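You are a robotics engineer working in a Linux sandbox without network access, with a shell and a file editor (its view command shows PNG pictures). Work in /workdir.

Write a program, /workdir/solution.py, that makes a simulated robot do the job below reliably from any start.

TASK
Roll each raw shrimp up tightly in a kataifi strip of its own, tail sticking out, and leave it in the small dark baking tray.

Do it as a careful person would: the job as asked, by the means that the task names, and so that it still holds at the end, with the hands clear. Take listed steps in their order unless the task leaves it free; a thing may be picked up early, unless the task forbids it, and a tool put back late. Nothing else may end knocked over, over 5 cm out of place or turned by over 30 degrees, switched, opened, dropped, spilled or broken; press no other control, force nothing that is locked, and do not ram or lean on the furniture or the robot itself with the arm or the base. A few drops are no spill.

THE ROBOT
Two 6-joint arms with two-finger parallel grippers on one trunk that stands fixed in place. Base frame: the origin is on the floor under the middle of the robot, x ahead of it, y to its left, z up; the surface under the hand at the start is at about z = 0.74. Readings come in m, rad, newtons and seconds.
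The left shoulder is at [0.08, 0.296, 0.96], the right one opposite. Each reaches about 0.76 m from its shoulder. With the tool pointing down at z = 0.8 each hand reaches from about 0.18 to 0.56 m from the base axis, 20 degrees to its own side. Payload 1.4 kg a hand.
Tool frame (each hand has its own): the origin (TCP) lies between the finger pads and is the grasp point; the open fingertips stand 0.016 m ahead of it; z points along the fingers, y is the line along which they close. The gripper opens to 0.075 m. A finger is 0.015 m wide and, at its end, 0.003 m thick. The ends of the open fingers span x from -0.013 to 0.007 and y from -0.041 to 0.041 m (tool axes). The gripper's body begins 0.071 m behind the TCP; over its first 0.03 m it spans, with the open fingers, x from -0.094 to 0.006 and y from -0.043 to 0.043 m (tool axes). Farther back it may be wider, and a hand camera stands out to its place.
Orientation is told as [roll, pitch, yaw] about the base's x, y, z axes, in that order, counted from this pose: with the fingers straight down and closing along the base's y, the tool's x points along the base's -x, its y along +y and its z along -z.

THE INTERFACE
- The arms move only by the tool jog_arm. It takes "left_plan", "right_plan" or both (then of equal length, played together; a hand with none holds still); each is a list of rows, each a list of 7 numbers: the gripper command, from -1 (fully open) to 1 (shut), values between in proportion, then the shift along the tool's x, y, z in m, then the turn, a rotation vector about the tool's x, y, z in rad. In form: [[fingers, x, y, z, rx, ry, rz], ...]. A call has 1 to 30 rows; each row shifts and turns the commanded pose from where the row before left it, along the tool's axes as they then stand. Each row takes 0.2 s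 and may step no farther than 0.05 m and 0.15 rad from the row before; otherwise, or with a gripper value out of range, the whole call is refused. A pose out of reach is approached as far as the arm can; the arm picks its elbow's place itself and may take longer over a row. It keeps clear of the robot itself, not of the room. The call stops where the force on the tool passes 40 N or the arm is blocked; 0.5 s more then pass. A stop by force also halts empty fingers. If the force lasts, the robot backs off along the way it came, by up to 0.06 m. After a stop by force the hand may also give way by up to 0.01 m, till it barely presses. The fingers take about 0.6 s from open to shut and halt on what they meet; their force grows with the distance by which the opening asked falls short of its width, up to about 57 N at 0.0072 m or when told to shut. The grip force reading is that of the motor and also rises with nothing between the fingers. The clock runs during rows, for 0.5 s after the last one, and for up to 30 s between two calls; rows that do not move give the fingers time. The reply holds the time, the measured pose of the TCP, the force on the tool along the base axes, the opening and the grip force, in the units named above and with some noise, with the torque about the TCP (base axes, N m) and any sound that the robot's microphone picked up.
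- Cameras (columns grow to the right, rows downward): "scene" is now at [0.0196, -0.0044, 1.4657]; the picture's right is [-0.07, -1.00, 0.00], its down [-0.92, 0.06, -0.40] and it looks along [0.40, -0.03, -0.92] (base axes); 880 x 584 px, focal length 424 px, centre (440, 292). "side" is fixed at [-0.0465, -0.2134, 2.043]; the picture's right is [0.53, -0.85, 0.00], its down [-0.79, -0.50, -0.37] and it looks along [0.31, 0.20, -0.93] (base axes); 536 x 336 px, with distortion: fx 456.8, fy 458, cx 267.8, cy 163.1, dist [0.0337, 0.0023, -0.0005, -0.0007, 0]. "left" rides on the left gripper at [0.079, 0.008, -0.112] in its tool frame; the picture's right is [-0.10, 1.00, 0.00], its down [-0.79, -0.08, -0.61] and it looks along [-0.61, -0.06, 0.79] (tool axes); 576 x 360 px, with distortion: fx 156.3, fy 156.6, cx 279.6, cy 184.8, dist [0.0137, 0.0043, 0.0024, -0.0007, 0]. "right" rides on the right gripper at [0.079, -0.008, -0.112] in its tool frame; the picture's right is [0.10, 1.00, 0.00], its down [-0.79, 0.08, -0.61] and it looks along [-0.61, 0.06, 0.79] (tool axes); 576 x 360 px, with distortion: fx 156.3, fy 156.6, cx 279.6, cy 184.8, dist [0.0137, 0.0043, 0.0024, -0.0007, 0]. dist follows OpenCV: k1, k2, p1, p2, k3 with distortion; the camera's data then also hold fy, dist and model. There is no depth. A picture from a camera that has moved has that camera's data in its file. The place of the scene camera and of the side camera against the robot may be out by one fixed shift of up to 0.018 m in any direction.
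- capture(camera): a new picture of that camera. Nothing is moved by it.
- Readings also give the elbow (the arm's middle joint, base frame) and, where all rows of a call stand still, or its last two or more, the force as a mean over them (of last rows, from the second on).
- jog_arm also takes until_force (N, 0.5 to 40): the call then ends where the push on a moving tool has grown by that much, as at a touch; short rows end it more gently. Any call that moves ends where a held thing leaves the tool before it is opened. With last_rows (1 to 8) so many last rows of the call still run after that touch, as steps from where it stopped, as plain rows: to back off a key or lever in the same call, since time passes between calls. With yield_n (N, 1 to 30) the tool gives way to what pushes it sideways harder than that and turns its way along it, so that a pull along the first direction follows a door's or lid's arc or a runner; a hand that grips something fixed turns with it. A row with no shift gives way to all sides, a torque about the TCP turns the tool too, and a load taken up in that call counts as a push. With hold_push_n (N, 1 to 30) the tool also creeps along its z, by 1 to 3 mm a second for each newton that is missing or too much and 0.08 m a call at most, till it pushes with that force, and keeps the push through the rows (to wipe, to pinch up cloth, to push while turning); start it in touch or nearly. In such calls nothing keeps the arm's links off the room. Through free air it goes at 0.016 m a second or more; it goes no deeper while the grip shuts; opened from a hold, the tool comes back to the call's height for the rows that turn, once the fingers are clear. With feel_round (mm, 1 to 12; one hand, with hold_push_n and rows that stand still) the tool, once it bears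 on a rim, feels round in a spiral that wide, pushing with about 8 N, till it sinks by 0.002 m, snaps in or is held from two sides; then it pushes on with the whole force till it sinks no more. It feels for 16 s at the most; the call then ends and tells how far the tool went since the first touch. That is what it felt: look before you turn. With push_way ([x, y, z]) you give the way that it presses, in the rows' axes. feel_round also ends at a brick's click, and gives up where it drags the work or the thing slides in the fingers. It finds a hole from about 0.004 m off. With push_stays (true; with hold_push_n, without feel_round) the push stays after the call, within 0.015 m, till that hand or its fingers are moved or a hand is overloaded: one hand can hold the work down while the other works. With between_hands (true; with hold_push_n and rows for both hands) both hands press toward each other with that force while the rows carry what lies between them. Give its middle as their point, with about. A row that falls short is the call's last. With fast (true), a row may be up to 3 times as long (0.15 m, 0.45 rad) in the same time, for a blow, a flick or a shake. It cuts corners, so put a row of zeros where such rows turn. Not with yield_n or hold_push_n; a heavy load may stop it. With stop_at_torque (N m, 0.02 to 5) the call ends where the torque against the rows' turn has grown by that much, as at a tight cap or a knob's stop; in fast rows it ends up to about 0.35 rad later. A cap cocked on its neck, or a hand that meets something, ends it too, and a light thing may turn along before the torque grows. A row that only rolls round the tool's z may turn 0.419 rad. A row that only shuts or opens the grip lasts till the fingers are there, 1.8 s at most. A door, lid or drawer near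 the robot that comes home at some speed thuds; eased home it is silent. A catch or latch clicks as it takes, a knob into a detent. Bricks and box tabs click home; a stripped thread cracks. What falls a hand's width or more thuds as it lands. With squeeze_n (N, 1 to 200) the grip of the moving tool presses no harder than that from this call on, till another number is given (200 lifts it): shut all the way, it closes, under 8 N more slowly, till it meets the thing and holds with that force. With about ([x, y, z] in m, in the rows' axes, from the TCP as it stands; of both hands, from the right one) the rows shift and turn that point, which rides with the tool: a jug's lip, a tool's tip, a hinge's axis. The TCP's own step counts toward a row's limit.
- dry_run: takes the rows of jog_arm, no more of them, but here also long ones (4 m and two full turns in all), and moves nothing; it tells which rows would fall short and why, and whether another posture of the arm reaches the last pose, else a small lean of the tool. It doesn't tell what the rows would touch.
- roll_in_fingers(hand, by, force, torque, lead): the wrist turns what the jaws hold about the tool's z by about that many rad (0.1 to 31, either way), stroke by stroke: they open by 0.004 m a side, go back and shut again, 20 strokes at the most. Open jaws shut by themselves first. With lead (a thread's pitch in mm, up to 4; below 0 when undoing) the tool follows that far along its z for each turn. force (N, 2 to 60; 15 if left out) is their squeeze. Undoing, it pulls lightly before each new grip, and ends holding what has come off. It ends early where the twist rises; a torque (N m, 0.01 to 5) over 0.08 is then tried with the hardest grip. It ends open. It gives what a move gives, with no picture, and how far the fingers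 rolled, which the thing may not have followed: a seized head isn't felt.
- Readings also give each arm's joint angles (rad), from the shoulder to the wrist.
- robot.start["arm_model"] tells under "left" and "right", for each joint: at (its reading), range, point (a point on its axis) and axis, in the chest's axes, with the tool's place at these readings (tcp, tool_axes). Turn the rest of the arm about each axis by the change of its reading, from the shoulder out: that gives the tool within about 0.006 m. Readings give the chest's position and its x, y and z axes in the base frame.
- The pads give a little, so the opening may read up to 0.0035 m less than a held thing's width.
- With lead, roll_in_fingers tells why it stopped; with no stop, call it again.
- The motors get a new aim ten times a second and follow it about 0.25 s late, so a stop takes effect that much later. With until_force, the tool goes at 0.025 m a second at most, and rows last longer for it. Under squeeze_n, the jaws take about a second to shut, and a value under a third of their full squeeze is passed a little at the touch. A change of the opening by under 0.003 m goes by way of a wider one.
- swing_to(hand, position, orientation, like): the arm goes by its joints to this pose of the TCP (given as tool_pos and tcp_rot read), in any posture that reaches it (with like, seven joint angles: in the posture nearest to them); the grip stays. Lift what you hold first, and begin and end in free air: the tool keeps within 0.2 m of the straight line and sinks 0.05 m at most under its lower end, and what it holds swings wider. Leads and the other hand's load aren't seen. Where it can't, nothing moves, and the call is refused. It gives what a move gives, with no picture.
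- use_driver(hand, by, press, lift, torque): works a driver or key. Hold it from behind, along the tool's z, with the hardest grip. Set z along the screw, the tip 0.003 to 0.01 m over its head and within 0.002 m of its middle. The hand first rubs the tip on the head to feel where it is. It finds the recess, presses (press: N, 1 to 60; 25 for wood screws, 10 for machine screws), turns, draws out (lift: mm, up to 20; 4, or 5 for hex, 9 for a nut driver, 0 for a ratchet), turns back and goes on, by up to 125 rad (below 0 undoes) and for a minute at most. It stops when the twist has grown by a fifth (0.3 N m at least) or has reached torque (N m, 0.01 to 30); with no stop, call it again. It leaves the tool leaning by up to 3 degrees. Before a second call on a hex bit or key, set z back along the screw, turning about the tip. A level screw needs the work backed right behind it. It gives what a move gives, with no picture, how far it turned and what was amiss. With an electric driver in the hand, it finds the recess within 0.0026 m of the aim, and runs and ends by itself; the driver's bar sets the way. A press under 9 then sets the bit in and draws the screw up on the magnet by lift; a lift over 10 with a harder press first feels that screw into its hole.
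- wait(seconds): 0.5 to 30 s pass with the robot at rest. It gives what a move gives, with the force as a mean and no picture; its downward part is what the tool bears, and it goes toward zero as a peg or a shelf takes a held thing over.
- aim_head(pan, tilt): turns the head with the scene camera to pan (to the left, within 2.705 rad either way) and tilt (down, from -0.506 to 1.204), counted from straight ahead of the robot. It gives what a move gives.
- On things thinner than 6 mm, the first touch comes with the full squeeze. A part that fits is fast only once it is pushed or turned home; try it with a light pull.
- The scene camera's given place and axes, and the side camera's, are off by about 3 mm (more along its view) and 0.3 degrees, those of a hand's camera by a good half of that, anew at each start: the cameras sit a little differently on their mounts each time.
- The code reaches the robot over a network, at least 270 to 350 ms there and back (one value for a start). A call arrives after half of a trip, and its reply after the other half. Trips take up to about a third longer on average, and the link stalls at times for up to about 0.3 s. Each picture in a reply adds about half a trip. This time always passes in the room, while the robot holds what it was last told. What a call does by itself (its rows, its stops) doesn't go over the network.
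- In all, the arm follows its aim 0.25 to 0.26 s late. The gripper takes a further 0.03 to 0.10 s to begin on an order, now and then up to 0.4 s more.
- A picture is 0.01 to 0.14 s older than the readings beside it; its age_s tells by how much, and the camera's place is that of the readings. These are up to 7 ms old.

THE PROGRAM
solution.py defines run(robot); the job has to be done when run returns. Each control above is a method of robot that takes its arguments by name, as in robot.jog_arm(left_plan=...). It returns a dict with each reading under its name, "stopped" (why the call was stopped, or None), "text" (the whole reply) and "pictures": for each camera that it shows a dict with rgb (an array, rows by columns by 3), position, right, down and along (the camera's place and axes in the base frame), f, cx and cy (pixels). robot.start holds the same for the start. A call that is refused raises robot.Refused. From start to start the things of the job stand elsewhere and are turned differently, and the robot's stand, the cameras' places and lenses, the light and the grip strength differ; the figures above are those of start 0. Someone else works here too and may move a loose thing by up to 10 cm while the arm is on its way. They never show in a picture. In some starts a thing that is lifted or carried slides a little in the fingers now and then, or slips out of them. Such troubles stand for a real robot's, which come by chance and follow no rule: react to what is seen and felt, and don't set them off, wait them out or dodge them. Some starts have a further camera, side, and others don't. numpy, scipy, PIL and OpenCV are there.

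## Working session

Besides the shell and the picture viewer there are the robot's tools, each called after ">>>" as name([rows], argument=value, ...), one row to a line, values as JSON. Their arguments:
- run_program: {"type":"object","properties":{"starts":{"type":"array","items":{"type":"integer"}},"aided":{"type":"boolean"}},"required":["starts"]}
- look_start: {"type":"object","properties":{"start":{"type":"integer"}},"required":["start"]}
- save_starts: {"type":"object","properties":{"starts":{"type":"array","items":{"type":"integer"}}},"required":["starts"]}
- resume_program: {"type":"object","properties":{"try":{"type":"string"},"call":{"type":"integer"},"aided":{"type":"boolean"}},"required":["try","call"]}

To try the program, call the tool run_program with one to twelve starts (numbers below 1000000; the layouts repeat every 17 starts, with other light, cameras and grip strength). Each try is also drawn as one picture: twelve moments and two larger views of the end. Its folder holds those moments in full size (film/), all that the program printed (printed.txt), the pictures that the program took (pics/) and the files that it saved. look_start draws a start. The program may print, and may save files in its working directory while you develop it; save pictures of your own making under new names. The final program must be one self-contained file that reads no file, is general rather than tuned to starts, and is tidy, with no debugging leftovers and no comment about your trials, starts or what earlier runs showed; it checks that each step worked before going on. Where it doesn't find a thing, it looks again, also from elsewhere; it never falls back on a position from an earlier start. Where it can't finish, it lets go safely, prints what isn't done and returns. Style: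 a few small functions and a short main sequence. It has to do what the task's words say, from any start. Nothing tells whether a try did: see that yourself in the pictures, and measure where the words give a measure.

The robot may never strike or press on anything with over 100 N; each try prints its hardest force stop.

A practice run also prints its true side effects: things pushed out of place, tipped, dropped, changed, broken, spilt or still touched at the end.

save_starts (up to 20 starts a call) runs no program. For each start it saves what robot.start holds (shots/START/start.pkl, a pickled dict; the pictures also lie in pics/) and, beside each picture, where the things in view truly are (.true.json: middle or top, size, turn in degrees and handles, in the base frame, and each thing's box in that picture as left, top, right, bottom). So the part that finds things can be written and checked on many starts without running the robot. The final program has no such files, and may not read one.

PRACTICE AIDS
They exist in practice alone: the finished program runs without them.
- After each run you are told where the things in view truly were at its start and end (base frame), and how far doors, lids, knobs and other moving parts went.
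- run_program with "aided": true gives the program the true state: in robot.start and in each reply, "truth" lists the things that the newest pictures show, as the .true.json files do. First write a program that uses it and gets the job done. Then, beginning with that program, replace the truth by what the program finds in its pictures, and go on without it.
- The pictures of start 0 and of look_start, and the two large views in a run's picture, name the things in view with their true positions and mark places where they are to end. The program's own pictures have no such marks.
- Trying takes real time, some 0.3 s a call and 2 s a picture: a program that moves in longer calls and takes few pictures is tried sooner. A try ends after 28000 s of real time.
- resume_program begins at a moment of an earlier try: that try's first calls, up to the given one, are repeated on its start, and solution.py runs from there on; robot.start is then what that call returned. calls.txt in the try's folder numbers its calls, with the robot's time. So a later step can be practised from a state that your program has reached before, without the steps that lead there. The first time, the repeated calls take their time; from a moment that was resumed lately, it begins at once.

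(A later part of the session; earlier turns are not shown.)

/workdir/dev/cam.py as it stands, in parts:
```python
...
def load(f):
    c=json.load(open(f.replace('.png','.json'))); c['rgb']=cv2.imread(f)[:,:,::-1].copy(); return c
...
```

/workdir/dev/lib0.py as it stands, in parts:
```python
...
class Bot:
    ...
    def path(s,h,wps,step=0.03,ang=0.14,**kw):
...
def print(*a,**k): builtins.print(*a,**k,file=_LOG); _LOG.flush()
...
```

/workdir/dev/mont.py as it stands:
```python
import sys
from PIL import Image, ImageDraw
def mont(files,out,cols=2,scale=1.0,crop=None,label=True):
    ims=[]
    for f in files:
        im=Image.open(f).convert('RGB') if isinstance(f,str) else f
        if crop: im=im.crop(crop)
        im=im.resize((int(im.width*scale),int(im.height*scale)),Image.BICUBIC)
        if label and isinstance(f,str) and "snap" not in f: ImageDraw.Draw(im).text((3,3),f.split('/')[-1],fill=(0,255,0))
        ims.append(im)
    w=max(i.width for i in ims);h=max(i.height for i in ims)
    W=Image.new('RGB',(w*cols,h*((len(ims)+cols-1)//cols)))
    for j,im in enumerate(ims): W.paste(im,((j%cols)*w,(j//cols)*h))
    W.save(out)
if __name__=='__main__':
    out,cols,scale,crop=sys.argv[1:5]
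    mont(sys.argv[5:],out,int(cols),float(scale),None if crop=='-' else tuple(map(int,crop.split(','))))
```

```bash
cd /workdir; ls; ls dev runs; cat dev/b.sh dev/see.sh; cat dev/p0_head.py
```

```text
dev
pics
runs
shots
solution.py
start0
v
dev:
an1.py
an2.py
an3.py
an4.py
an5.py
b.sh
cal1.py
cal2.py
cal3.py
cal4.py
cal5.py
cam.py
common.py
dbg.py
e11.py
e12.py
e13.py
fake.py
fit.py
lay.py
lib0.py
mont.py
old
p0_head.py
p1_arm.py
p3_roll.py
reach.py
reach2.py
see.sh
tab.py

runs:
002_start4
003_start4
004_start1
005_start4
006_start12
007_start12
008_start12
009_start12
010_start0
010_start13
010_start15
011_start1
011_start13
011_start15
012_start0
012_start10
012_start13
012_start15
012_start2
012_start7
013_start10
013_start13
013_start15
013_start2
013_start7
014_start12
014_start13
014_start15
014_start4
015_start0
015_start11
015_start12
015_start13
015_start14
015_start15
015_start3
015_start4
cd /workdir/dev; cat p0_head.py p1_arm.py $(ls p2_*.py 2>/dev/null) p3_roll.py dbg.py $1.py > ../solution.py; shift; [ -n "$1" ] && python3 fake.py "$@" && tail -${TL:-5} /tmp/f/log.txt
cd /workdir; R=runs/$1; [ -z "$NOLOG" ] && cat $R/log.txt | cut -c1-220 | sed -E 's/ +/ /g; s/\[ /[/g'; tail -1 $R/calls.txt | cut -c1-60
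python3 dev/mont.py v/${OUT:-a}.png ${2:-7} ${4:-0.8} - $(ls $R/snap*.png | sed -n "${3:-1,99}p")
"""Roll each shrimp up in its own kataifi strip and leave the rolls in the baking tray."""
import cv2
import numpy as np
from scipy import ndimage
from scipy.spatial.transform import Rotation

rad = np.radians
UP = np.array([0.0, 0.0, 1.0])
DOWN_POSE = np.diag([-1.0, 1.0, -1.0])
TIP = np.array([-0.003, 0.0, 0.016])       # middle of the fingertips in the tool frame
OPEN = 0.075
WRIST_LAG = np.array([0, 0, 0, 0.45, 0.45, 0.45])          # in rows, behind the big joints
STICTION = rad([0.08, 0.2, 0.15, 0.5, 0.5, 0.5])
LEAST_ELBOW = rad(28)
ERROR_SPREAD = np.repeat([0.01, 0.06, 0.012, 0.001, 0.003], 3)   # big joints, wrist, base, camera place, camera turn

COUNTER_Z, BOARD_Z = 0.740, 0.762
BOARD_SIZE = np.array([0.26, 0.30])
STRIP_LENGTH, STRIP_WIDTH, STRIP_THICK = 0.23, 0.038, 0.002
SHRIMP_LENGTH, SHRIMP_RADIUS = 0.095, 0.0105
LEAN = rad(10)


# ---------------------------------------------------------------- geometry

def turn(vector):
    return Rotation.from_rotvec(vector).as_matrix()


def turn_of(matrix):
    return Rotation.from_matrix(matrix).as_rotvec()


def unit(vector):
    return vector / np.linalg.norm(vector, axis=-1, keepdims=True)


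def heading(angle):
    return np.array([np.cos(angle), np.sin(angle), 0.0])


def wrapped(angle, period=2 * np.pi):
    return (angle + period / 2) % period - period / 2


def squared_up(matrix):
    u, _, vt = np.linalg.svd(matrix)
    return u @ vt


def pose(point, yaw, tilt=0.0, lean=0.0):
    """Fingertip place and attitude: tilt leans the hand along its closing line, lean toward its camera."""
    return np.array([*point, yaw, tilt, lean], float)


def raised(place, by):
    return place + np.r_[UP * by, 0, 0, 0]


def attitude(place):
    return Rotation.from_euler("ZXY", [place[3], -place[4], -place[5]]).as_matrix() @ DOWN_POSE


class Frame:
    """A level frame: a point, and a heading along which its first axis runs."""

    def __init__(self, point, yaw):
        self.point, self.yaw = np.array(point, float), float(yaw)
        self.axes = turn(UP * yaw)

    def at(self, along=0.0, across=0.0, up=0.0):
        return self.point + self.axes @ [along, across, up]

    def local(self, points):
        return (points - self.point) @ self.axes


class View:
    """A picture with the place and the lens of its camera."""

    def __init__(self, picture):
        self.rgb = np.asarray(picture["rgb"], np.float32)
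        self.position = np.array(picture["position"], float)
        self.axes = squared_up(np.array([picture["right"], picture["down"], picture["along"]], float).T)
        self.lens = np.array([[picture["f"], 0, picture["cx"]], [0, picture.get("fy", picture["f"]), picture["cy"]],
                              [0, 0, 1]], float)
        self.distortion = np.array(picture.get("dist", np.zeros(5)), float)

    def pixels(self, points):
        x, y, z = np.moveaxis((points - self.position) @ self.axes, -1, 0)
        x, y = (np.clip(v / np.maximum(z, 1e-4), -3, 3) for v in (x, y))
        k1, k2, p1, p2, k3 = self.distortion
        r2 = x * x + y * y
        gain = 1 + r2 * (k1 + r2 * (k2 + r2 * k3))
        x, y = x * gain + 2 * p1 * x * y + p2 * (r2 + 2 * x * x), y * gain + p1 * (r2 + 2 * y * y) + 2 * p2 * x * y
        return np.stack([x, y], -1) * self.lens.diagonal()[:2] + self.lens[:2, 2]

    def rays(self, pixels):
        """Directions through these pixels, in the camera's own axes."""
        flat = cv2.undistortPoints(np.float64(pixels).reshape(-1, 1, 2), self.lens, self.distortion)[:, 0]
        return np.c_[flat, np.ones(len(flat))]

    def colours(self, points):
        """Colours seen at a grid of points; black outside the picture."""
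        return cv2.remap(self.rgb, self.pixels(points).astype(np.float32), None, cv2.INTER_LINEAR)


def grid(frame, along, across, cell):
    """Points of a level grid in this frame, between the given bounds."""
    a, b = np.meshgrid(np.arange(*along, cell), np.arange(*across, cell), indexing="ij")
    return frame.point + a[..., None] * frame.axes[:, 0] + b[..., None] * frame.axes[:, 1]


def redness(rgb):
    return np.log((rgb[..., 0] + 4) / (rgb[..., 1] + 4))


def board_corners(board, margin=0.0):
    return np.array([board.at(*(BOARD_SIZE / 2 + margin) * signs) for signs in ((-1, -1), (1, -1), (1, 1), (-1, 1))])


def board_edges(view, board, reach):
    """Where the wood ends within so many pixels of the board's sides: their numbers, and rays in the camera's axes."""
    wood = view.colours(grid(board, (-0.1, 0.1), (-0.12, 0.12), 0.005)).reshape(-1, 3)
    ratio = np.exp(0.45 * np.percentile(redness(wood[wood[:, 0] >= min(40, wood[:, 0].max())]), 60))
    picture = cv2.GaussianBlur(view.rgb, (0, 0), 0.7)
    picture = picture[..., 0] - ratio * picture[..., 1]
    corners, steps, sides, pixels = board_corners(board), np.arange(-reach - 5, reach + 5.1, 0.5), [], [np.zeros((0, 2))]
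    for side, (start, end) in enumerate(zip(corners, np.roll(corners, -1, 0))):
        if np.cross(end - start, view.position - start)[2] < -0.001:
            continue                       # seen from outside, the board's flank blurs its edge
        line = view.pixels(start + np.linspace(0.04, 0.96, 60)[:, None] * (end - start))
        outward = unit(np.gradient(line, axis=0) + 1e-9) @ [[0, 1], [-1, 0]]
        spots = line[:, None] + steps[:, None] * outward[:, None]
        red = ndimage.map_coordinates(picture, spots[..., ::-1].transpose(2, 0, 1), order=1, cval=np.nan)
        spans = np.lib.stride_tricks.sliding_window_view(red, 21, axis=1)
        inner, outer = spans[..., 2:8].mean(2), spans[..., 13:].mean(2)
        beyond = np.fmax.accumulate(outer[:, ::-1], axis=1)[:, ::-1]
        drop = np.nan_to_num(inner - np.clip(outer + beyond, 0, None) + (spans[..., 9] - spans[..., 11]) / 2)
        for row, best in enumerate(drop.argmax(1)):
            high, low = inner[row, best], outer[row, best]
            if drop[row, best] > 8 and high > 8 and low < 0.25 * high and beyond[row, best] < 0.5 * high:
                past = np.clip((spans[row, best, 5:16] - low) / (high - low), 0, 1).sum() - 5.5
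                sides.append(side)
                pixels.append(spots[row, best + 10][None] + 0.5 * past * outward[row])
    return np.array(sides, int), unit(view.rays(np.vstack(pixels))) if sides else np.zeros((0, 3))


def edge_misses(position, axes, sides, rays, board):
    """The angles by which these rays of a camera pass their sides of the board."""
    corners = board_corners(board) - position
    return np.sum(rays @ axes.T * unit(np.cross(np.roll(corners, -1, 0), corners))[sides], axis=1)


def robust_fit(misses, values, spread, scales):
    """The values that make most misses small; spread tells how far from zero each is expected."""
    for scale in scales:
        now = misses(values)
        slopes = np.array([misses(values + 1e-6 * e) - now for e in np.eye(len(values))]).T / 1e-6
        weights = 1 / (1 + (now / scale) ** 2) ** 2 / 0.025 ** 2
        values = values - np.linalg.solve(slopes.T @ (slopes * weights[:, None]) + np.diag(spread ** -2.0),
                                          slopes.T @ (weights * now) + values / spread ** 2)
    return values
```

```bash
cd /workdir; cat dev/p1_arm.py dev/p3_roll.py
```

```text
# ---------------------------------------------------------------- the arms

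class Arm:
    """One arm, steered by where its fingertips truly are."""

    def __init__(self, robot, name):
        self.robot, self.name = robot, name
        self.side = 1 if name == "left" else -1
        model, chest = robot.start["arm_model"][name], np.array(robot.start["chest position"])
        self.used = np.linalg.norm(model["axis"], axis=1) > 0.5
        self.zero, self.limits, self.axes = (np.array(model[k])[self.used] for k in ("at", "range", "axis"))
        self.pivots = np.array(model["point"])[self.used] + chest
        self.tool = np.array(model["tcp"]) + chest, squared_up(np.array(model["tool_axes"]).T)
        self.lever = self.forward(np.array([0, 0.4, 1.5, 1.24, 1.57, 0]))[2][:3, 3:]
        self.error = np.zeros(15)          # true minus read, in the order of ERROR_SPREAD
        self.sightings = []                # joint angles, with the board's outline as seen from there
        self.sag = np.zeros(6)             # commanded minus reached joint angles
        self.opening = OPEN
        self.read(robot.start)
        self.restart()
        view, (point, axes) = View(robot.start["pictures"][name]), self.aim
        self.mount = axes.T @ (view.position - point), axes.T @ view.axes

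    def read(self, reply):
        self.reply, self.width = reply, reply[self.name + "_width"]
        axes = Rotation.from_euler("xyz", reply[self.name + "_tcp_rot"]).as_matrix() @ DOWN_POSE
        self.joints = self.inverse(reply[self.name + "_tool_pos"], axes,
                                   np.array(reply[self.name + "_joint angles"])[self.used], 0)[0]

    def restart(self):
        """Go on from the measured pose, which a stop makes the commanded one."""
        self.aim = self.forward(self.joints)[:2]
        self.goal, self.going = self.joints, np.zeros(6)
        self.place = self.true_place(self.joints)

    def forward(self, joints):
        """TCP, tool axes and Jacobian at these joint angles."""
        axes, shift, hinges, pivots = np.eye(3), np.zeros(3), [], []
        for axis, pivot, step in zip(self.axes, self.pivots, turn(unit(self.axes) * (joints - self.zero)[:, None])):
            hinges.append(axes @ axis)
            pivots.append(axes @ pivot + shift)
            axes = axes @ step
            shift = pivots[-1] - axes @ pivot
        point = axes @ self.tool[0] + shift
        return point, axes @ self.tool[1], np.c_[np.cross(hinges, point - pivots), hinges].T

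    def inverse(self, point, axes, joints, margin):
        """Joint angles for a TCP pose, this far inside their limits, and by how much they miss it."""
        weight = np.repeat([1.0, 0.2], 3)
        for _ in range(30):
            here, turned, jacobian = self.forward(joints)
            miss = weight * np.r_[point - here, turn_of(axes @ turned.T)]
            if np.linalg.norm(miss) < 1e-5:
                break
            jacobian = jacobian * weight[:, None]
            step = np.linalg.solve(jacobian.T @ jacobian + 1e-5 * np.eye(6), jacobian.T @ miss)
            joints = joints + step * min(1.0, 0.3 / np.abs(step).max())
            if margin:
                joints = np.clip(joints, self.limits[:, 0] + margin, self.limits[:, 1] - margin)
                joints[2] = max(joints[2], LEAST_ELBOW)
        return joints, np.linalg.norm(miss)

    def solve(self, place, seed=None):
        """Joint readings that bring the fingertips to this pose, and by how much they miss it."""
        if seed is None:
            swing = -self.side * np.arctan2(*(place[:3] - self.pivots[0])[1::-1])
            seed = np.array([swing, 0.6, 1.5, 0.9, 1.5, wrapped(self.side * place[3] + swing)])
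        axes, offset = attitude(place), self.error[:6]
        joints, miss = self.inverse(place[:3] - axes @ TIP - self.base_shift(self.error), axes, seed + offset, 0.1)
        return joints - offset, miss

    def reaches(self, *places):
        return all(self.solve(place)[1] < 5e-4 for place in places)

    def base_shift(self, error):
        """Wrist errors turn the hand but hardly shift the fingertips while they point down; this makes up for it."""
        return error[6:9] - self.lever @ error[3:6]

    def true_tool(self, joints, error):
        point, axes, _ = self.forward(joints + error[:6])
        return point + self.base_shift(error), axes

    def true_camera(self, joints, error):
        point, axes = self.true_tool(joints, error)
        return point + axes @ (self.mount[0] + error[9:12]), axes @ turn(error[12:]) @ self.mount[1]

    def true_place(self, joints):
        point, axes = self.true_tool(joints, self.error)
        yaw, tilt, lean = Rotation.from_matrix(axes @ DOWN_POSE).as_euler("ZXY")
        expected = self.side * (joints[5] - joints[0])
        return pose(point + axes @ TIP, expected + wrapped(yaw - expected), -tilt, -lean)

    def rows(self, goals, widths):
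        """Smoothed rows that lead each joint by its lag and friction, so that the fingertips keep to the path."""
        goals = np.vstack([goals[:1], goals, goals[-1:], goals[-1:]])
        speeds = (goals[2:] - goals[:-2]) / 2
        rows = []
        for goal, speed, width in zip((goals[2:] + 4 * goals[1:-1] + goals[:-2]) / 6, speeds, widths + widths[-1:]):
            self.going = np.clip(self.going + speed / STICTION, -1, 1)
            point, axes, _ = self.forward(goal + WRIST_LAG * speed + STICTION * self.going + self.sag)
            shift, swing = self.aim[1].T @ (point - self.aim[0]), turn_of(self.aim[1].T @ axes)
            parts = int(max(np.linalg.norm(shift) / 0.049, np.linalg.norm(swing) / 0.148)) + 1
            for part in range(parts):
                piece = turn(swing * part / parts).T @ shift / parts
                rows.append([float(1 - 2 * width / OPEN), *map(float, piece), *map(float, swing / parts)])
            self.aim = point, axes
        return rows

    def play(self, rows, **options):
        self.read(self.robot.jog_arm(**{self.name + "_plan": rows}, **options))
        if self.reply["stopped"] or "short" in self.reply["text"]:
            note("STOP", self.name, self.reply["stopped"], [l for l in self.reply["text"].split("\n") if "short" in l])
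            self.restart()
            return False
        return True

    def follow(self, goals, widths, free):
        """Play these joint goals and openings, one for each row. True if nothing stopped the arm."""
        self.goal, self.opening, first = goals[-1], widths[-1], 0
        while first < len(goals) - 1:
            count, before = 28, (self.aim, self.going)
            while len(rows := self.rows(goals[first:first + count + 1], widths[first:first + count + 1])) > 30:
                count, (self.aim, self.going) = count - 1, before
            if not self.play(rows):
                return False
            first += count
        if free:
            self.sag += 0.25 * np.clip(self.goal - self.joints, -0.02, 0.02)
        return True

    def move(self, *places, opening=None, step=0.02, swing=0.07, free=False):
        """Move along straight legs through these poses; an opening of 0 keeps the grip shut."""
        goals, widths = [self.goal], [self.opening]
        for place, width in zip(places, np.broadcast_to(self.opening if opening is None else opening, len(places))):
            leg, before = place - self.place, widths[-1]
            leg[3] = wrapped(leg[3])
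            count = int(np.ceil(max(np.linalg.norm(leg[:3]) / step, np.linalg.norm(leg[3:]) / swing, 1e-9)))
            for share in np.arange(1, count + 1) / count:
                goals.append(self.solve(self.place + share * leg, goals[-1])[0])
                widths.append(before + share * (width - before) if before else width)
            self.place = place
        return self.follow(np.array(goals), widths, free)

    def travel(self, place, opening=None):
        """Go to a pose through free air, by the joints."""
        goal = self.solve(place)[0]
        count = int(max(np.abs(goal - self.goal).max() / 0.11, np.linalg.norm((place - self.place)[:3]) / 0.04)) + 2
        self.place = place
        return self.follow(np.linspace(self.goal, goal, count + 1),
                           [self.opening if opening is None else opening] * (count + 1), True)

    def feel(self, place):
        """Lower the hand from this pose in small steps until it bears on something; returns the true pose there."""
        self.move(place, free=True)
        idle = self.reply[self.name + "_wrist_force"][2]
        for depth in np.arange(0.002, 0.03, 0.002):
            if not self.move(raised(place, -depth)) or self.reply[self.name + "_wrist_force"][2] > idle + 7:
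                break
        return self.true_place(self.joints)

    def grip(self, opening, force=200):
        """Set the opening; 0 shuts with this force. Returns the width reached."""
        self.opening = opening
        self.play([[1 - 2 * opening / OPEN] + [0.0] * 6] * 2, squeeze_n=force)
        return self.width

    def look(self):
        """A new view from the hand's camera, put at the place where that camera truly is."""
        view = View(self.robot.capture(camera=self.name)["pictures"][self.name])
        axes = view.axes @ self.mount[1].T
        self.joints = self.inverse(view.position - axes @ self.mount[0], axes, self.joints, 0)[0]
        view.position, view.axes = self.true_camera(self.joints, self.error)
        return view

    def learn_from(self, view, board):
        """Refit the arm's errors to all its views of the board. Returns how many edge points of this view fit."""
        self.sightings.append((self.joints, view))
        for reach in (35, 15, 8, 4) if len(self.sightings) < 4 else (10, 4):
            edges = []
            for joints, seen in self.sightings:
                seen.position, seen.axes = self.true_camera(joints, self.error)
                edges.append((joints, board_edges(seen, board, reach)))

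            def misses(error):
                return np.concatenate([edge_misses(*self.true_camera(j, error), *found, board) for j, found in edges])

            self.error = robust_fit(misses, self.error, ERROR_SPREAD, np.geomspace(reach / 150, reach / 600, 4))
        self.place = self.true_place(self.goal)
        view.position, view.axes = self.true_camera(self.joints, self.error)
        return np.sum(np.abs(edge_misses(view.position, view.axes, *edges[-1][1], board)) < 0.012)


# ---------------------------------------------------------------- rolling

class Lane(Frame):
    """A strip on the board: the frame starts at the end where the roll begins and runs along the strip."""

    def __init__(self, point, yaw):
        super().__init__([*point[:2], BOARD_Z], yaw)
        self.way = np.sign(np.cos(yaw))        # 1 when the roll runs away from the robot

    def hand(self, arm, along, up, tilt=0.0, across=0.0, lean=LEAN):
        """Pose of a hand that closes along the strip and leans by tilt the way the roll runs."""
        yaw = wrapped(self.yaw, np.pi) - arm.side * np.pi / 2
        return pose(self.at(along, across, up), yaw, arm.side * self.way * tilt, lean)

    def back_finger(self, arm, along, up, tilt, opening, lean=LEAN):
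        """The same, told by the tip of the finger that trails."""
        return self.hand(arm, along + opening / 2 * np.cos(tilt), up - opening / 2 * np.sin(tilt), tilt, lean=lean)

    def around(self, arm, along, up, tilt, depth):
        """The same, with the fingertips this far past a point between them."""
        return self.hand(arm, along - depth * np.sin(tilt), up - depth * np.cos(tilt), tilt)


def scoop_end(arm, lane, overhang):
    """Pinch the end that overhangs the board from below. Returns how far along the strip it is held."""
    tilt, opening, edge = rad(-45), 0.024, overhang - 0.005
    arm.travel(lane.back_finger(arm, -0.012, 0.05, tilt, opening), opening)
    arm.move(lane.back_finger(arm, -0.007, 0.01, tilt, opening), free=True)
    arm.move(lane.back_finger(arm, -0.007, -0.008, tilt, opening), lane.back_finger(arm, edge, -0.008, tilt, opening),
             lane.back_finger(arm, edge, 0.005, tilt, opening), step=0.004)
    snap(arm, "raised")
    widths = np.linspace(opening, 0, 6)
    arm.move(*[lane.back_finger(arm, edge, 0.005, tilt, w) for w in widths], opening=widths)
    return edge, tilt


def pinch_end(arm, lane):
    """Pinch up the end that lies flat on the board. Returns how far along the strip it is held."""
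    tilt, opening, lean = rad(-5), 0.02, rad(5)
    arm.travel(lane.back_finger(arm, -0.007, 0.05, tilt, opening, lean), opening)
    arm.move(lane.back_finger(arm, -0.007, 0.008, tilt, opening, lean), free=True)
    arm.move(lane.back_finger(arm, -0.007, 0.0, tilt, opening, lean), step=0.003)
    snap(arm, "down")
    widths = np.linspace(opening, 0, 8)
    arm.move(*[lane.back_finger(arm, 0.013 - w, 0.0, tilt, w, lean) for w in widths], opening=widths)
    return 0.011, tilt


def fold_over(arm, lane, held, first_tilt, last_tilt, along):
    """Carry the pinched end up and over the shrimp, which lies this far along the strip."""
    radius, path = SHRIMP_RADIUS + STRIP_THICK / 2, []
    for angle in rad(np.arange(25, 216, 10)):
        free = along - held - radius * angle - 0.002
        tilt = np.interp(angle, rad([45, 190]), [first_tilt, last_tilt])
        path.append(lane.hand(arm, along - radius * np.sin(angle) - free * np.cos(angle),
                              radius * (1 - np.cos(angle)) + free * np.sin(angle) + 0.003, tilt))
    arm.move(*path, step=0.008)
    arm.grip(0.012)
    arm.move(path[-1] + np.r_[lane.axes @ [0.008, 0, 0.025], 0, 0, 0], step=0.008)
```

```bash
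cd /workdir; cat dev/dbg.py dev/e13.py
```

```text
import pickle, builtins
np.set_printoptions(precision=4, suppress=True, linewidth=200)
_LOG=open('log.txt','w')
def note(*a): builtins.print(*a,file=_LOG); _LOG.flush()
def things(reply,name):
    t=reply['truth']; t=t['things'] if isinstance(t,dict) else t
    return [x for x in t if name in x['name'] and 'centre' in x]
class Spy:
    def __init__(s,r): s.r=r; s.start=r.start; s.Refused=r.Refused; s.truth=r.start.get('truth'); s.t=0
    def __getattr__(s,n):
        def f(**k):
            rep=getattr(s.r,n)(**k)
            if rep.get('truth') is not None: s.truth=rep['truth']
            s.t=rep.get('time_s',s.t); return rep
        return f
def run(robot):
    try: main(Spy(robot))
    except Exception:
        import traceback; note(traceback.format_exc()); builtins.print('EXC')
_N=[0]
def snap(arm,tag):
    e=(arm.true_place(arm.joints)-arm.place); f=arm.reply[arm.name+'_wrist_force']; v=arm.look(); _N[0]+=1; T=arm.robot.truth; x=''
    if LANE[0] is not None and T is not None:
        ln=LANE[0]; e[:3]=e[:3]@ln.axes
        for t in things({'truth':T},'raw'):
            c=ln.local(np.array(t['centre'])+0.018*heading(rad(t['yaw'])))
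            if abs(c[1])<0.05 and -.1<c[0]<.3: x+=' shr %s y%d t%d'%((c*1000).round(0).astype(int),np.degrees(wrapped(rad(t['yaw'])-ln.yaw-np.pi/2,np.pi)),t['tilt'])
        for t in things({'truth':T},'strip'):
            c=ln.local(np.array(t['own_corners'])); c=np.array([c[:2].mean(0),c[2:].mean(0)])[::int(ln.way)]
            if abs(c[0,1])<0.05: x+=' ends %s %s'%tuple((c*1000).round(0).astype(int))
    note('%d'%_N[0],tag,'t%.0f'%arm.robot.t,'w%.1f'%(arm.width*1000),'e',(e[:3]*1000).round(1),'F',np.round(f).astype(int),x)
    tip=arm.true_place(arm.joints)[:3]; c=v.pixels(tip).round().astype(int); im=cv2.resize(v.rgb[c[1]-85:c[1]+35,c[0]-70:c[0]+70],None,fx=2,fy=2,interpolation=cv2.INTER_CUBIC).clip(0,255).astype(np.uint8)
    cv2.putText(im,'%d %s'%(_N[0],tag),(3,14),0,0.5,(0,255,0)); cv2.imwrite('snap%03d.png'%_N[0],im[...,::-1]); return v
LANE=[None]
def home(a): return pose([0.28,a.side*0.30,0.99],0)
def calibrate(a,board):
    sh=[]
    for up,tilt,least in ((0.11,0,0),(0.05,20,15),(0.05,-35,0),(0.04,0,0)):
        for lean in rad(np.arange(least,40,5)):
            p=board.at(0,a.side*(0.135-0.076*np.cos(lean)-0.128*np.sin(lean))); p[0]=max(board.point[0]-0.115,np.clip(board.point[0],0.30,0.36))-0.1*np.sin(rad(tilt))*(tilt<0)
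            q=Lane(p,board.yaw).hand(a,0,up,rad(tilt),lean=lean)
            if a.reaches(q): break
        else: continue
        a.travel(q,0.02); sh.append(int(a.learn_from(a.look(),board)))
    p=board.at(0,a.side*0.005); p[0]=max(board.point[0]-0.1,np.clip(board.point[0],0.30,0.38)); ln=Lane(p,board.yaw); q=ln.hand(a,0,0.008); a.travel(raised(q,0.02),0.002)
    z=a.feel(q)[2]-BOARD_Z; a.error[8]-=z-0.0075*np.sin(LEAN); a.place=a.true_place(a.goal); F=a.reply[a.name+'_wrist_force'][2]; a.move(raised(a.place,0.06))
    note('cal',a.name,sh,np.degrees(a.error[:6]).round(1),(a.error[6:9]*1000).round(1),'touch %.1f F %.0f'%(z*1000,F))
def state(arm,tag):
    global note
    keep=note; note=lambda *a:0; e=(arm.true_place(arm.joints)-arm.place)[:3]@LANE[0].axes*1000; f=arm.reply[arm.name+'_wrist_force'][2]; snap(arm,tag); note=keep; ln=LANE[0]; T={'truth':arm.robot.truth}
    try:
        t=min(things(T,'raw'),key=lambda t:abs(ln.local(np.array(t['centre']))[1])); c=ln.local(np.array(t['centre'])+0.018*heading(rad(t['yaw'])))*1000
        k=min((ln.local(np.array(t['own_corners']))*1000 for t in things(T,'strip')),key=lambda k:abs(k[:,1].mean())); k=np.array([k[:2].mean(0),k[2:].mean(0)])[::int(ln.way)]; d=k[0]-c
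    except Exception: return tag+' ?'
    return '%s w%.0f e%.0f,%.0f F%.0f s%.0f h%.0f t%d a%.0f r%.0f L%.0f'%(tag[0],arm.width*1000,e[0],e[2],f,c[0],c[2],t['tilt'],np.degrees(np.arctan2(-d[0],-d[2]))%360,np.hypot(d[0],d[2]),k[1,0]-c[0])
def start_no():
    import os,re
    m=re.search(r'start(\d+)',os.getcwd()); return int(m.group(1)) if m else None
def fetch_true(L,s,lane,along):
    c=np.array(s['centre'])+0.018*heading(rad(s['yaw'])); c[2]=s['foot_top_z'][0]+0.005
    cand=sorted([(abs(t)*1.5+abs(l-10),f,t,l) for f in(0,180) for t in range(-40,41,10) for l in range(-20,50,10)])
    for _,f,t,l in cand:
        p=pose(c,wrapped(rad(s['yaw']+f)),rad(t),rad(l)); p[2]+=0.018*abs(np.sin(p[4]))*0.5
        if L.reaches(p,raised(p,0.06)): break
    note('pick',f,t,l); L.travel(raised(p,0.06),0.045); L.move(raised(p,0.025),free=True); L.move(p,step=0.01); L.grip(0,4); L.move(raised(p,0.07))
    q=lane.hand(L,along,p[2]-s['foot_top_z'][0]+0.002,0,lean=p[5]); L.travel(raised(q,0.04)); L.move(raised(q,0.012),free=True); L.move(q,step=0.004); L.grip(0.034); L.move(raised(q,0.04),step=0.01); snap(L,'laid')
    for k in range(2):
        s=shrimp_at(L.robot,lane)
        if abs(s-along)<0.004 or abs(s-along)>0.04: break
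        q=lane.hand(L,s,0.008); L.move(raised(q,0.03),opening=0.04); L.move(q,step=0.006); L.grip(0,4); L.move(raised(q,0.004)); q=lane.hand(L,along,0.008); L.move(raised(q,0.004),q,step=0.003); L.grip(0.034); L.move(raised(q,0.04),step=0.01); snap(L,'relaid')
def shrimp_at(robot,lane):
    c=[lane.local(np.array(t['centre'])+0.018*heading(rad(t['yaw']))) for t in things({'truth':robot.truth},'raw')]
    return min(c,key=lambda c:abs(c[1]))[0]
def setup(robot):
    L,R=Arm(robot,'left'),Arm(robot,'right'); R.travel(home(R)); L.travel(home(L)); robot.aim_head(pan=0.0,tilt=1.05); rep=robot.capture(camera='scene')
    bd=things(rep,'board')[0]; board=Frame([*bd['centre'][:2],BOARD_Z],rad(bd['yaw']+90)); lanes=[]
    for t in sorted(things(rep,'strip'),key=lambda t:-t['centre'][1]):
        c=np.array(t['own_corners']); a,b=c[:2].mean(0),c[2:].mean(0); over=-0.13-board.local(a)[0]
        if a[0]<0.275: a,b=b,a
        lanes.append(Lane(a,np.arctan2(*(b-a)[1::-1]))); lanes[-1].over=over
    return L,R,board,lanes,sorted(things(rep,'raw'),key=lambda s:s['centre'][0])
def main(robot):
    import os; note(os.getcwd(),os.listdir('.'),os.path.exists('/workdir/dev'))
    L,R,board,lanes,shr=setup(robot); a=L; calibrate(a,board); lane=LANE[0]=lanes[0]
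    key=(round(board.point[0],2),round(board.point[1],2)); n={(0.44,0.11):12,(0.46,-0.01):15,(0.36,0.03):0,(0.37,0.01):4,(0.39,0.11):13,(0.36,-0.03):14,(0.33,-0.01):16,(0.43,-0.06):11}.get(key,4)
    if n==0 and board.yaw<rad(-3): n=3
    T0,T1,depth,kap,lift,flap={12:(-30,35,-1,0.3,3,65),15:(-25,30,0,1,-1,65),11:(-25,30,0,0.3,3,65),0:(-25,30,0,1,-1,65),3:(-35,38,-3,0.3,3,65),4:(-25,30,0,0.3,3,65),13:(-35,38,-3,1,-1,65),14:(-25,35,-1,0.6,1,72),16:(-25,35,-1,0.6,1,60)}[n]; note('variant',n,T0,T1,depth,kap,lift,flap)
    fetch_true(a,shr[0],lane,flap/1000); s=shrimp_at(robot,lane)
    for k in range(3):
        held,tilt=scoop_end(a,lane,lane.over) if lane.way>0 else pinch_end(a,lane)
        a.grip(0); snap(a,'shut')
        if a.width>0.0008: break
        a.grip(0.02); a.move(raised(a.place,0.04))
    fold_over(a,lane,held,tilt,rad(20 if lane.way>0 else 35),s); note(state(a,'folded'))
    w=0.025
    for k in range(7):
        s=shrimp_at(robot,lane); t0,t1=rad(T0),rad(T1); h=w/2+0.0005; kappa=kap if k<3 else 0.2; up=lift if k<3 else 3
        while t0<0 and not a.reaches(lane.around(a,s,0.02,t0,0),lane.around(a,s,0.04,t0,0)): t0+=rad(3)
        while t1>0 and not a.reaches(lane.around(a,s+0.015*kappa,0.02,t1,0),lane.around(a,s+0.015*kappa,0.04,t1,0)): t1-=rad(3)
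        gap=0.016 if k<2 else 0.010; side=np.r_[lane.axes@[np.cos(t0),0,-np.sin(t0)],0,0,0]*(gap/2-0.004)
        p0=lane.around(a,s,h,t0,depth/1000); a.move(lane.around(a,s,h,t0,-0.028)+side,opening=w+gap,free=True,swing=0.1); a.move(p0+side,step=0.007)
        if k<2: a.move(p0,opening=w+0.008,step=0.001)
        w=a.grip(0,4); x=state(a,'grip%d'%np.degrees(t0)); ds=kappa*w/2*(t1-t0)
        a.move(*[lane.around(a,s+u*ds,h+up/1000*min(1,3*np.sin(np.pi*u)),t0+u*(t1-t0),depth/1000) for u in np.linspace(0,1,18)[1:]]); s+=ds
        w=max(0.025,a.width); y=state(a,'turn%d'%np.degrees(t1)); a.grip(w+0.007); a.move(lane.around(a,s,h,t1,-0.03),step=0.006,opening=w+0.014); note('%d..%d'%tuple(np.degrees([t0,t1])),x,'|',y,'|',state(a,'open'))
```

```bash
cd /workdir; cat runs/015_start12/log.txt | cut -c1-250; NOLOG=1 sh dev/see.sh 015_start12 7 1,28 0.7; ls runs/015_start12 runs/015_start12/film; python3 - <<'E'
import json
t=json.load(open('shots/0/pics/000_scene.true.json')) if __import__('os').path.exists('shots/0/pics/000_scene.true.json') else None
print(json.dumps(t)[:3500])
E
```

```text
/workdir/runs/015_start12 ['log.txt', '.link', 'solution.py', 'printed.txt', 'pics'] True
cal left [186, 108, 152, 155] [-0.5 -0.2  0.1 -2.1 -0.1  0.7] [-2.9  3.9 -0.8] touch 3.9 F 14
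variant 12 -30 35 -1 0.3 3 65
pick 0 0 10
1 laid t55 w34.3 e [ 0.9 -0.6 -0.1] F [ 3 -1 -2]  shr [65  4 13] y4 t1 ends [ 0  0 -1] [231   0   1]
2 raised t65 w24.4 e [ 1.1 -1.6 -0.7] F [0 0 0]  shr [65  4 13] y4 t1 ends [ 6  2 17] [231   0   1]
3 shut t69 w3.4 e [ 1.2  0.1 -0.1] F [-1  0  3]  shr [65  4 13] y4 t1 ends [ 4  4 16] [231   0   1]
f w12 e0,0 F-2 s65 h13 t1 a270 r24 L166
-29..29 g w25 e1,-1 F0 s64 h13 t0 a288 r18 L166 | t w25 e3,-1 F0 s76 h17 t46 a349 r14 L155 | o w39 e1,-1 F0 s67 h13 t3 a305 r14 L163
-29..29 g w25 e2,-1 F1 s68 h13 t3 a308 r13 L162 | t w25 e3,-1 F1 s78 h17 t51 a9 r14 L150 | o w39 e5,-2 F1 s75 h15 t38 a352 r13 L152
-29..29 g w25 e3,1 F0 s78 h15 t47 a1 r13 L150 | t w25 e3,0 F2 s88 h16 t94 a67 r13 L133 | o w39 e13,-6 F0 s75 h15 t47 a11 r13 L147
-29..29 g w24 e4,1 F2 s79 h16 t55 a19 r13 L143 | t w25 e3,0 F0 s86 h16 t102 a81 r12 L130 | o w39 e12,-4 F1 s68 h15 t47 a12 r12 L147
-29..29 g w24 e2,0 F1 s72 h15 t51 a17 r13 L143 | t w25 e3,1 F2 s80 h16 t98 a80 r11 L129 | o w39 e5,-1 F0 s64 h15 t48 a15 r12 L145
-29..29 g w24 e4,3 F2 s69 h16 t56 a18 r12 L140 | t w24 e2,2 F1 s74 h16 t103 a85 r12 L127 | o w39 e0,2 F0 s57 h15 t47 a14 r12 L144
-29..32 g w24 e1,1 F2 s59 h15 t49 a13 r12 L142 | t w25 e2,1 F0 s67 h16 t98 a81 r10 L129 | o w39 e14,-5 F1 s53 h15 t49 a18 r12 L143
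107 215.0 s capture
runs/015_start12:
calls.txt
film
film.png
log.txt
pics
printed.txt
snap001.png
snap002.png
snap003.png
snap004.png
snap005.png
snap006.png
snap007.png
snap008.png
snap009.png
snap010.png
snap011.png
snap012.png
snap013.png
snap014.png
snap015.png
snap016.png
snap017.png
snap018.png
snap019.png
snap020.png
snap021.png
snap022.png
snap023.png
snap024.png
snap025.png
solution.py

runs/015_start12/film:
00_0s.png
01_13s.png
02_27s.png
03_48s.png
04_59s.png
05_83s.png
06_98s.png
07_121s.png
08_137s.png
09_164s.png
10_184s.png
11_215s.png
{"time_s": 0.0, "things": [{"name": "small dark baking tray", "top": [0.34, -0.235, 0.744], "size": [0.156, 0.196], "yaw": -90.0}, {"name": "buttered kataifi strip", "centre": [0.333, 0.093, 0.763], "corners": [[0.449, 0.074, 0.763], [0.449, 0.109, 0.763], [0.219, 0.114, 0.761], [0.218, 0.074, 0.761]], "top_z": 0.763, "own_corners": [[0.219, 0.114, 0.761], [0.218, 0.074, 0.761], [0.449, 0.074, 0.763], [0.449, 0.109, 0.763]], "lies_open": 1.0, "box": [356, 234, 381, 353]}, {"name": "buttered kataifi strip", "centre": [0.331, -0.037, 0.763], "corners": [[0.445, -0.058, 0.763], [0.448, -0.019, 0.763], [0.216, -0.017, 0.761], [0.217, -0.054, 0.761]], "top_z": 0.763, "own_corners": [[0.216, -0.017, 0.761], [0.217, -0.054, 0.761], [0.445, -0.058, 0.763], [0.448, -0.019, 0.763]], "lies_open": 1.0, "box": [431, 252, 456, 350]}, {"name": "straightened raw shrimp", "centre": [0.297, 0.328, 0.755], "size": [0.095, 0.023, 0.02], "yaw": -34.0, "tilt": 0, "foot_top_z": [0.745, 0.765], "box": [215, 296, 257, 343]}, {"name": "straightened raw shrimp", "centre": [0.473, 0.328, 0.75], "size": [0.095, 0.023, 0.02], "yaw": -76.0, "tilt": 0, "foot_top_z": [0.74, 0.76], "box": [223, 224, 274, 245]}, {"name": "pastry board", "centre": [0.363, 0.027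, 0.751], "size": [0.3, 0.26, 0.022], "yaw": -91.0, "tilt": 0, "foot_top_z": [0.74, 0.762], "box": [319, 211, 494, 349]}, {"name": "blue shrimp dish", "centre": [0.289, 0.304, 0.746], "size": [0.15, 0.17, 0.012], "yaw": -83.0, "tilt": 0, "foot_top_z": [0.74, 0.752], "box": [205, 275, 295, 376]}, {"name": "small dark baking tray", "centre": [0.34, -0.235, 0.747], "size": [0.17, 0.21, 0.014], "yaw": -90.0, "tilt": 0, "foot_top_z": [0.74, 0.754], "box": [495, 226, 607, 338]}, {"name": "recipe leaflet", "centre": [0.612, 0.05, 0.873], "size": [0.42, 0.193, 0.265], "yaw": -89.0, "tilt": 0, "foot_top_z": [0.74, 1.005], "box": [238, 27, 505, 217]}]}
```

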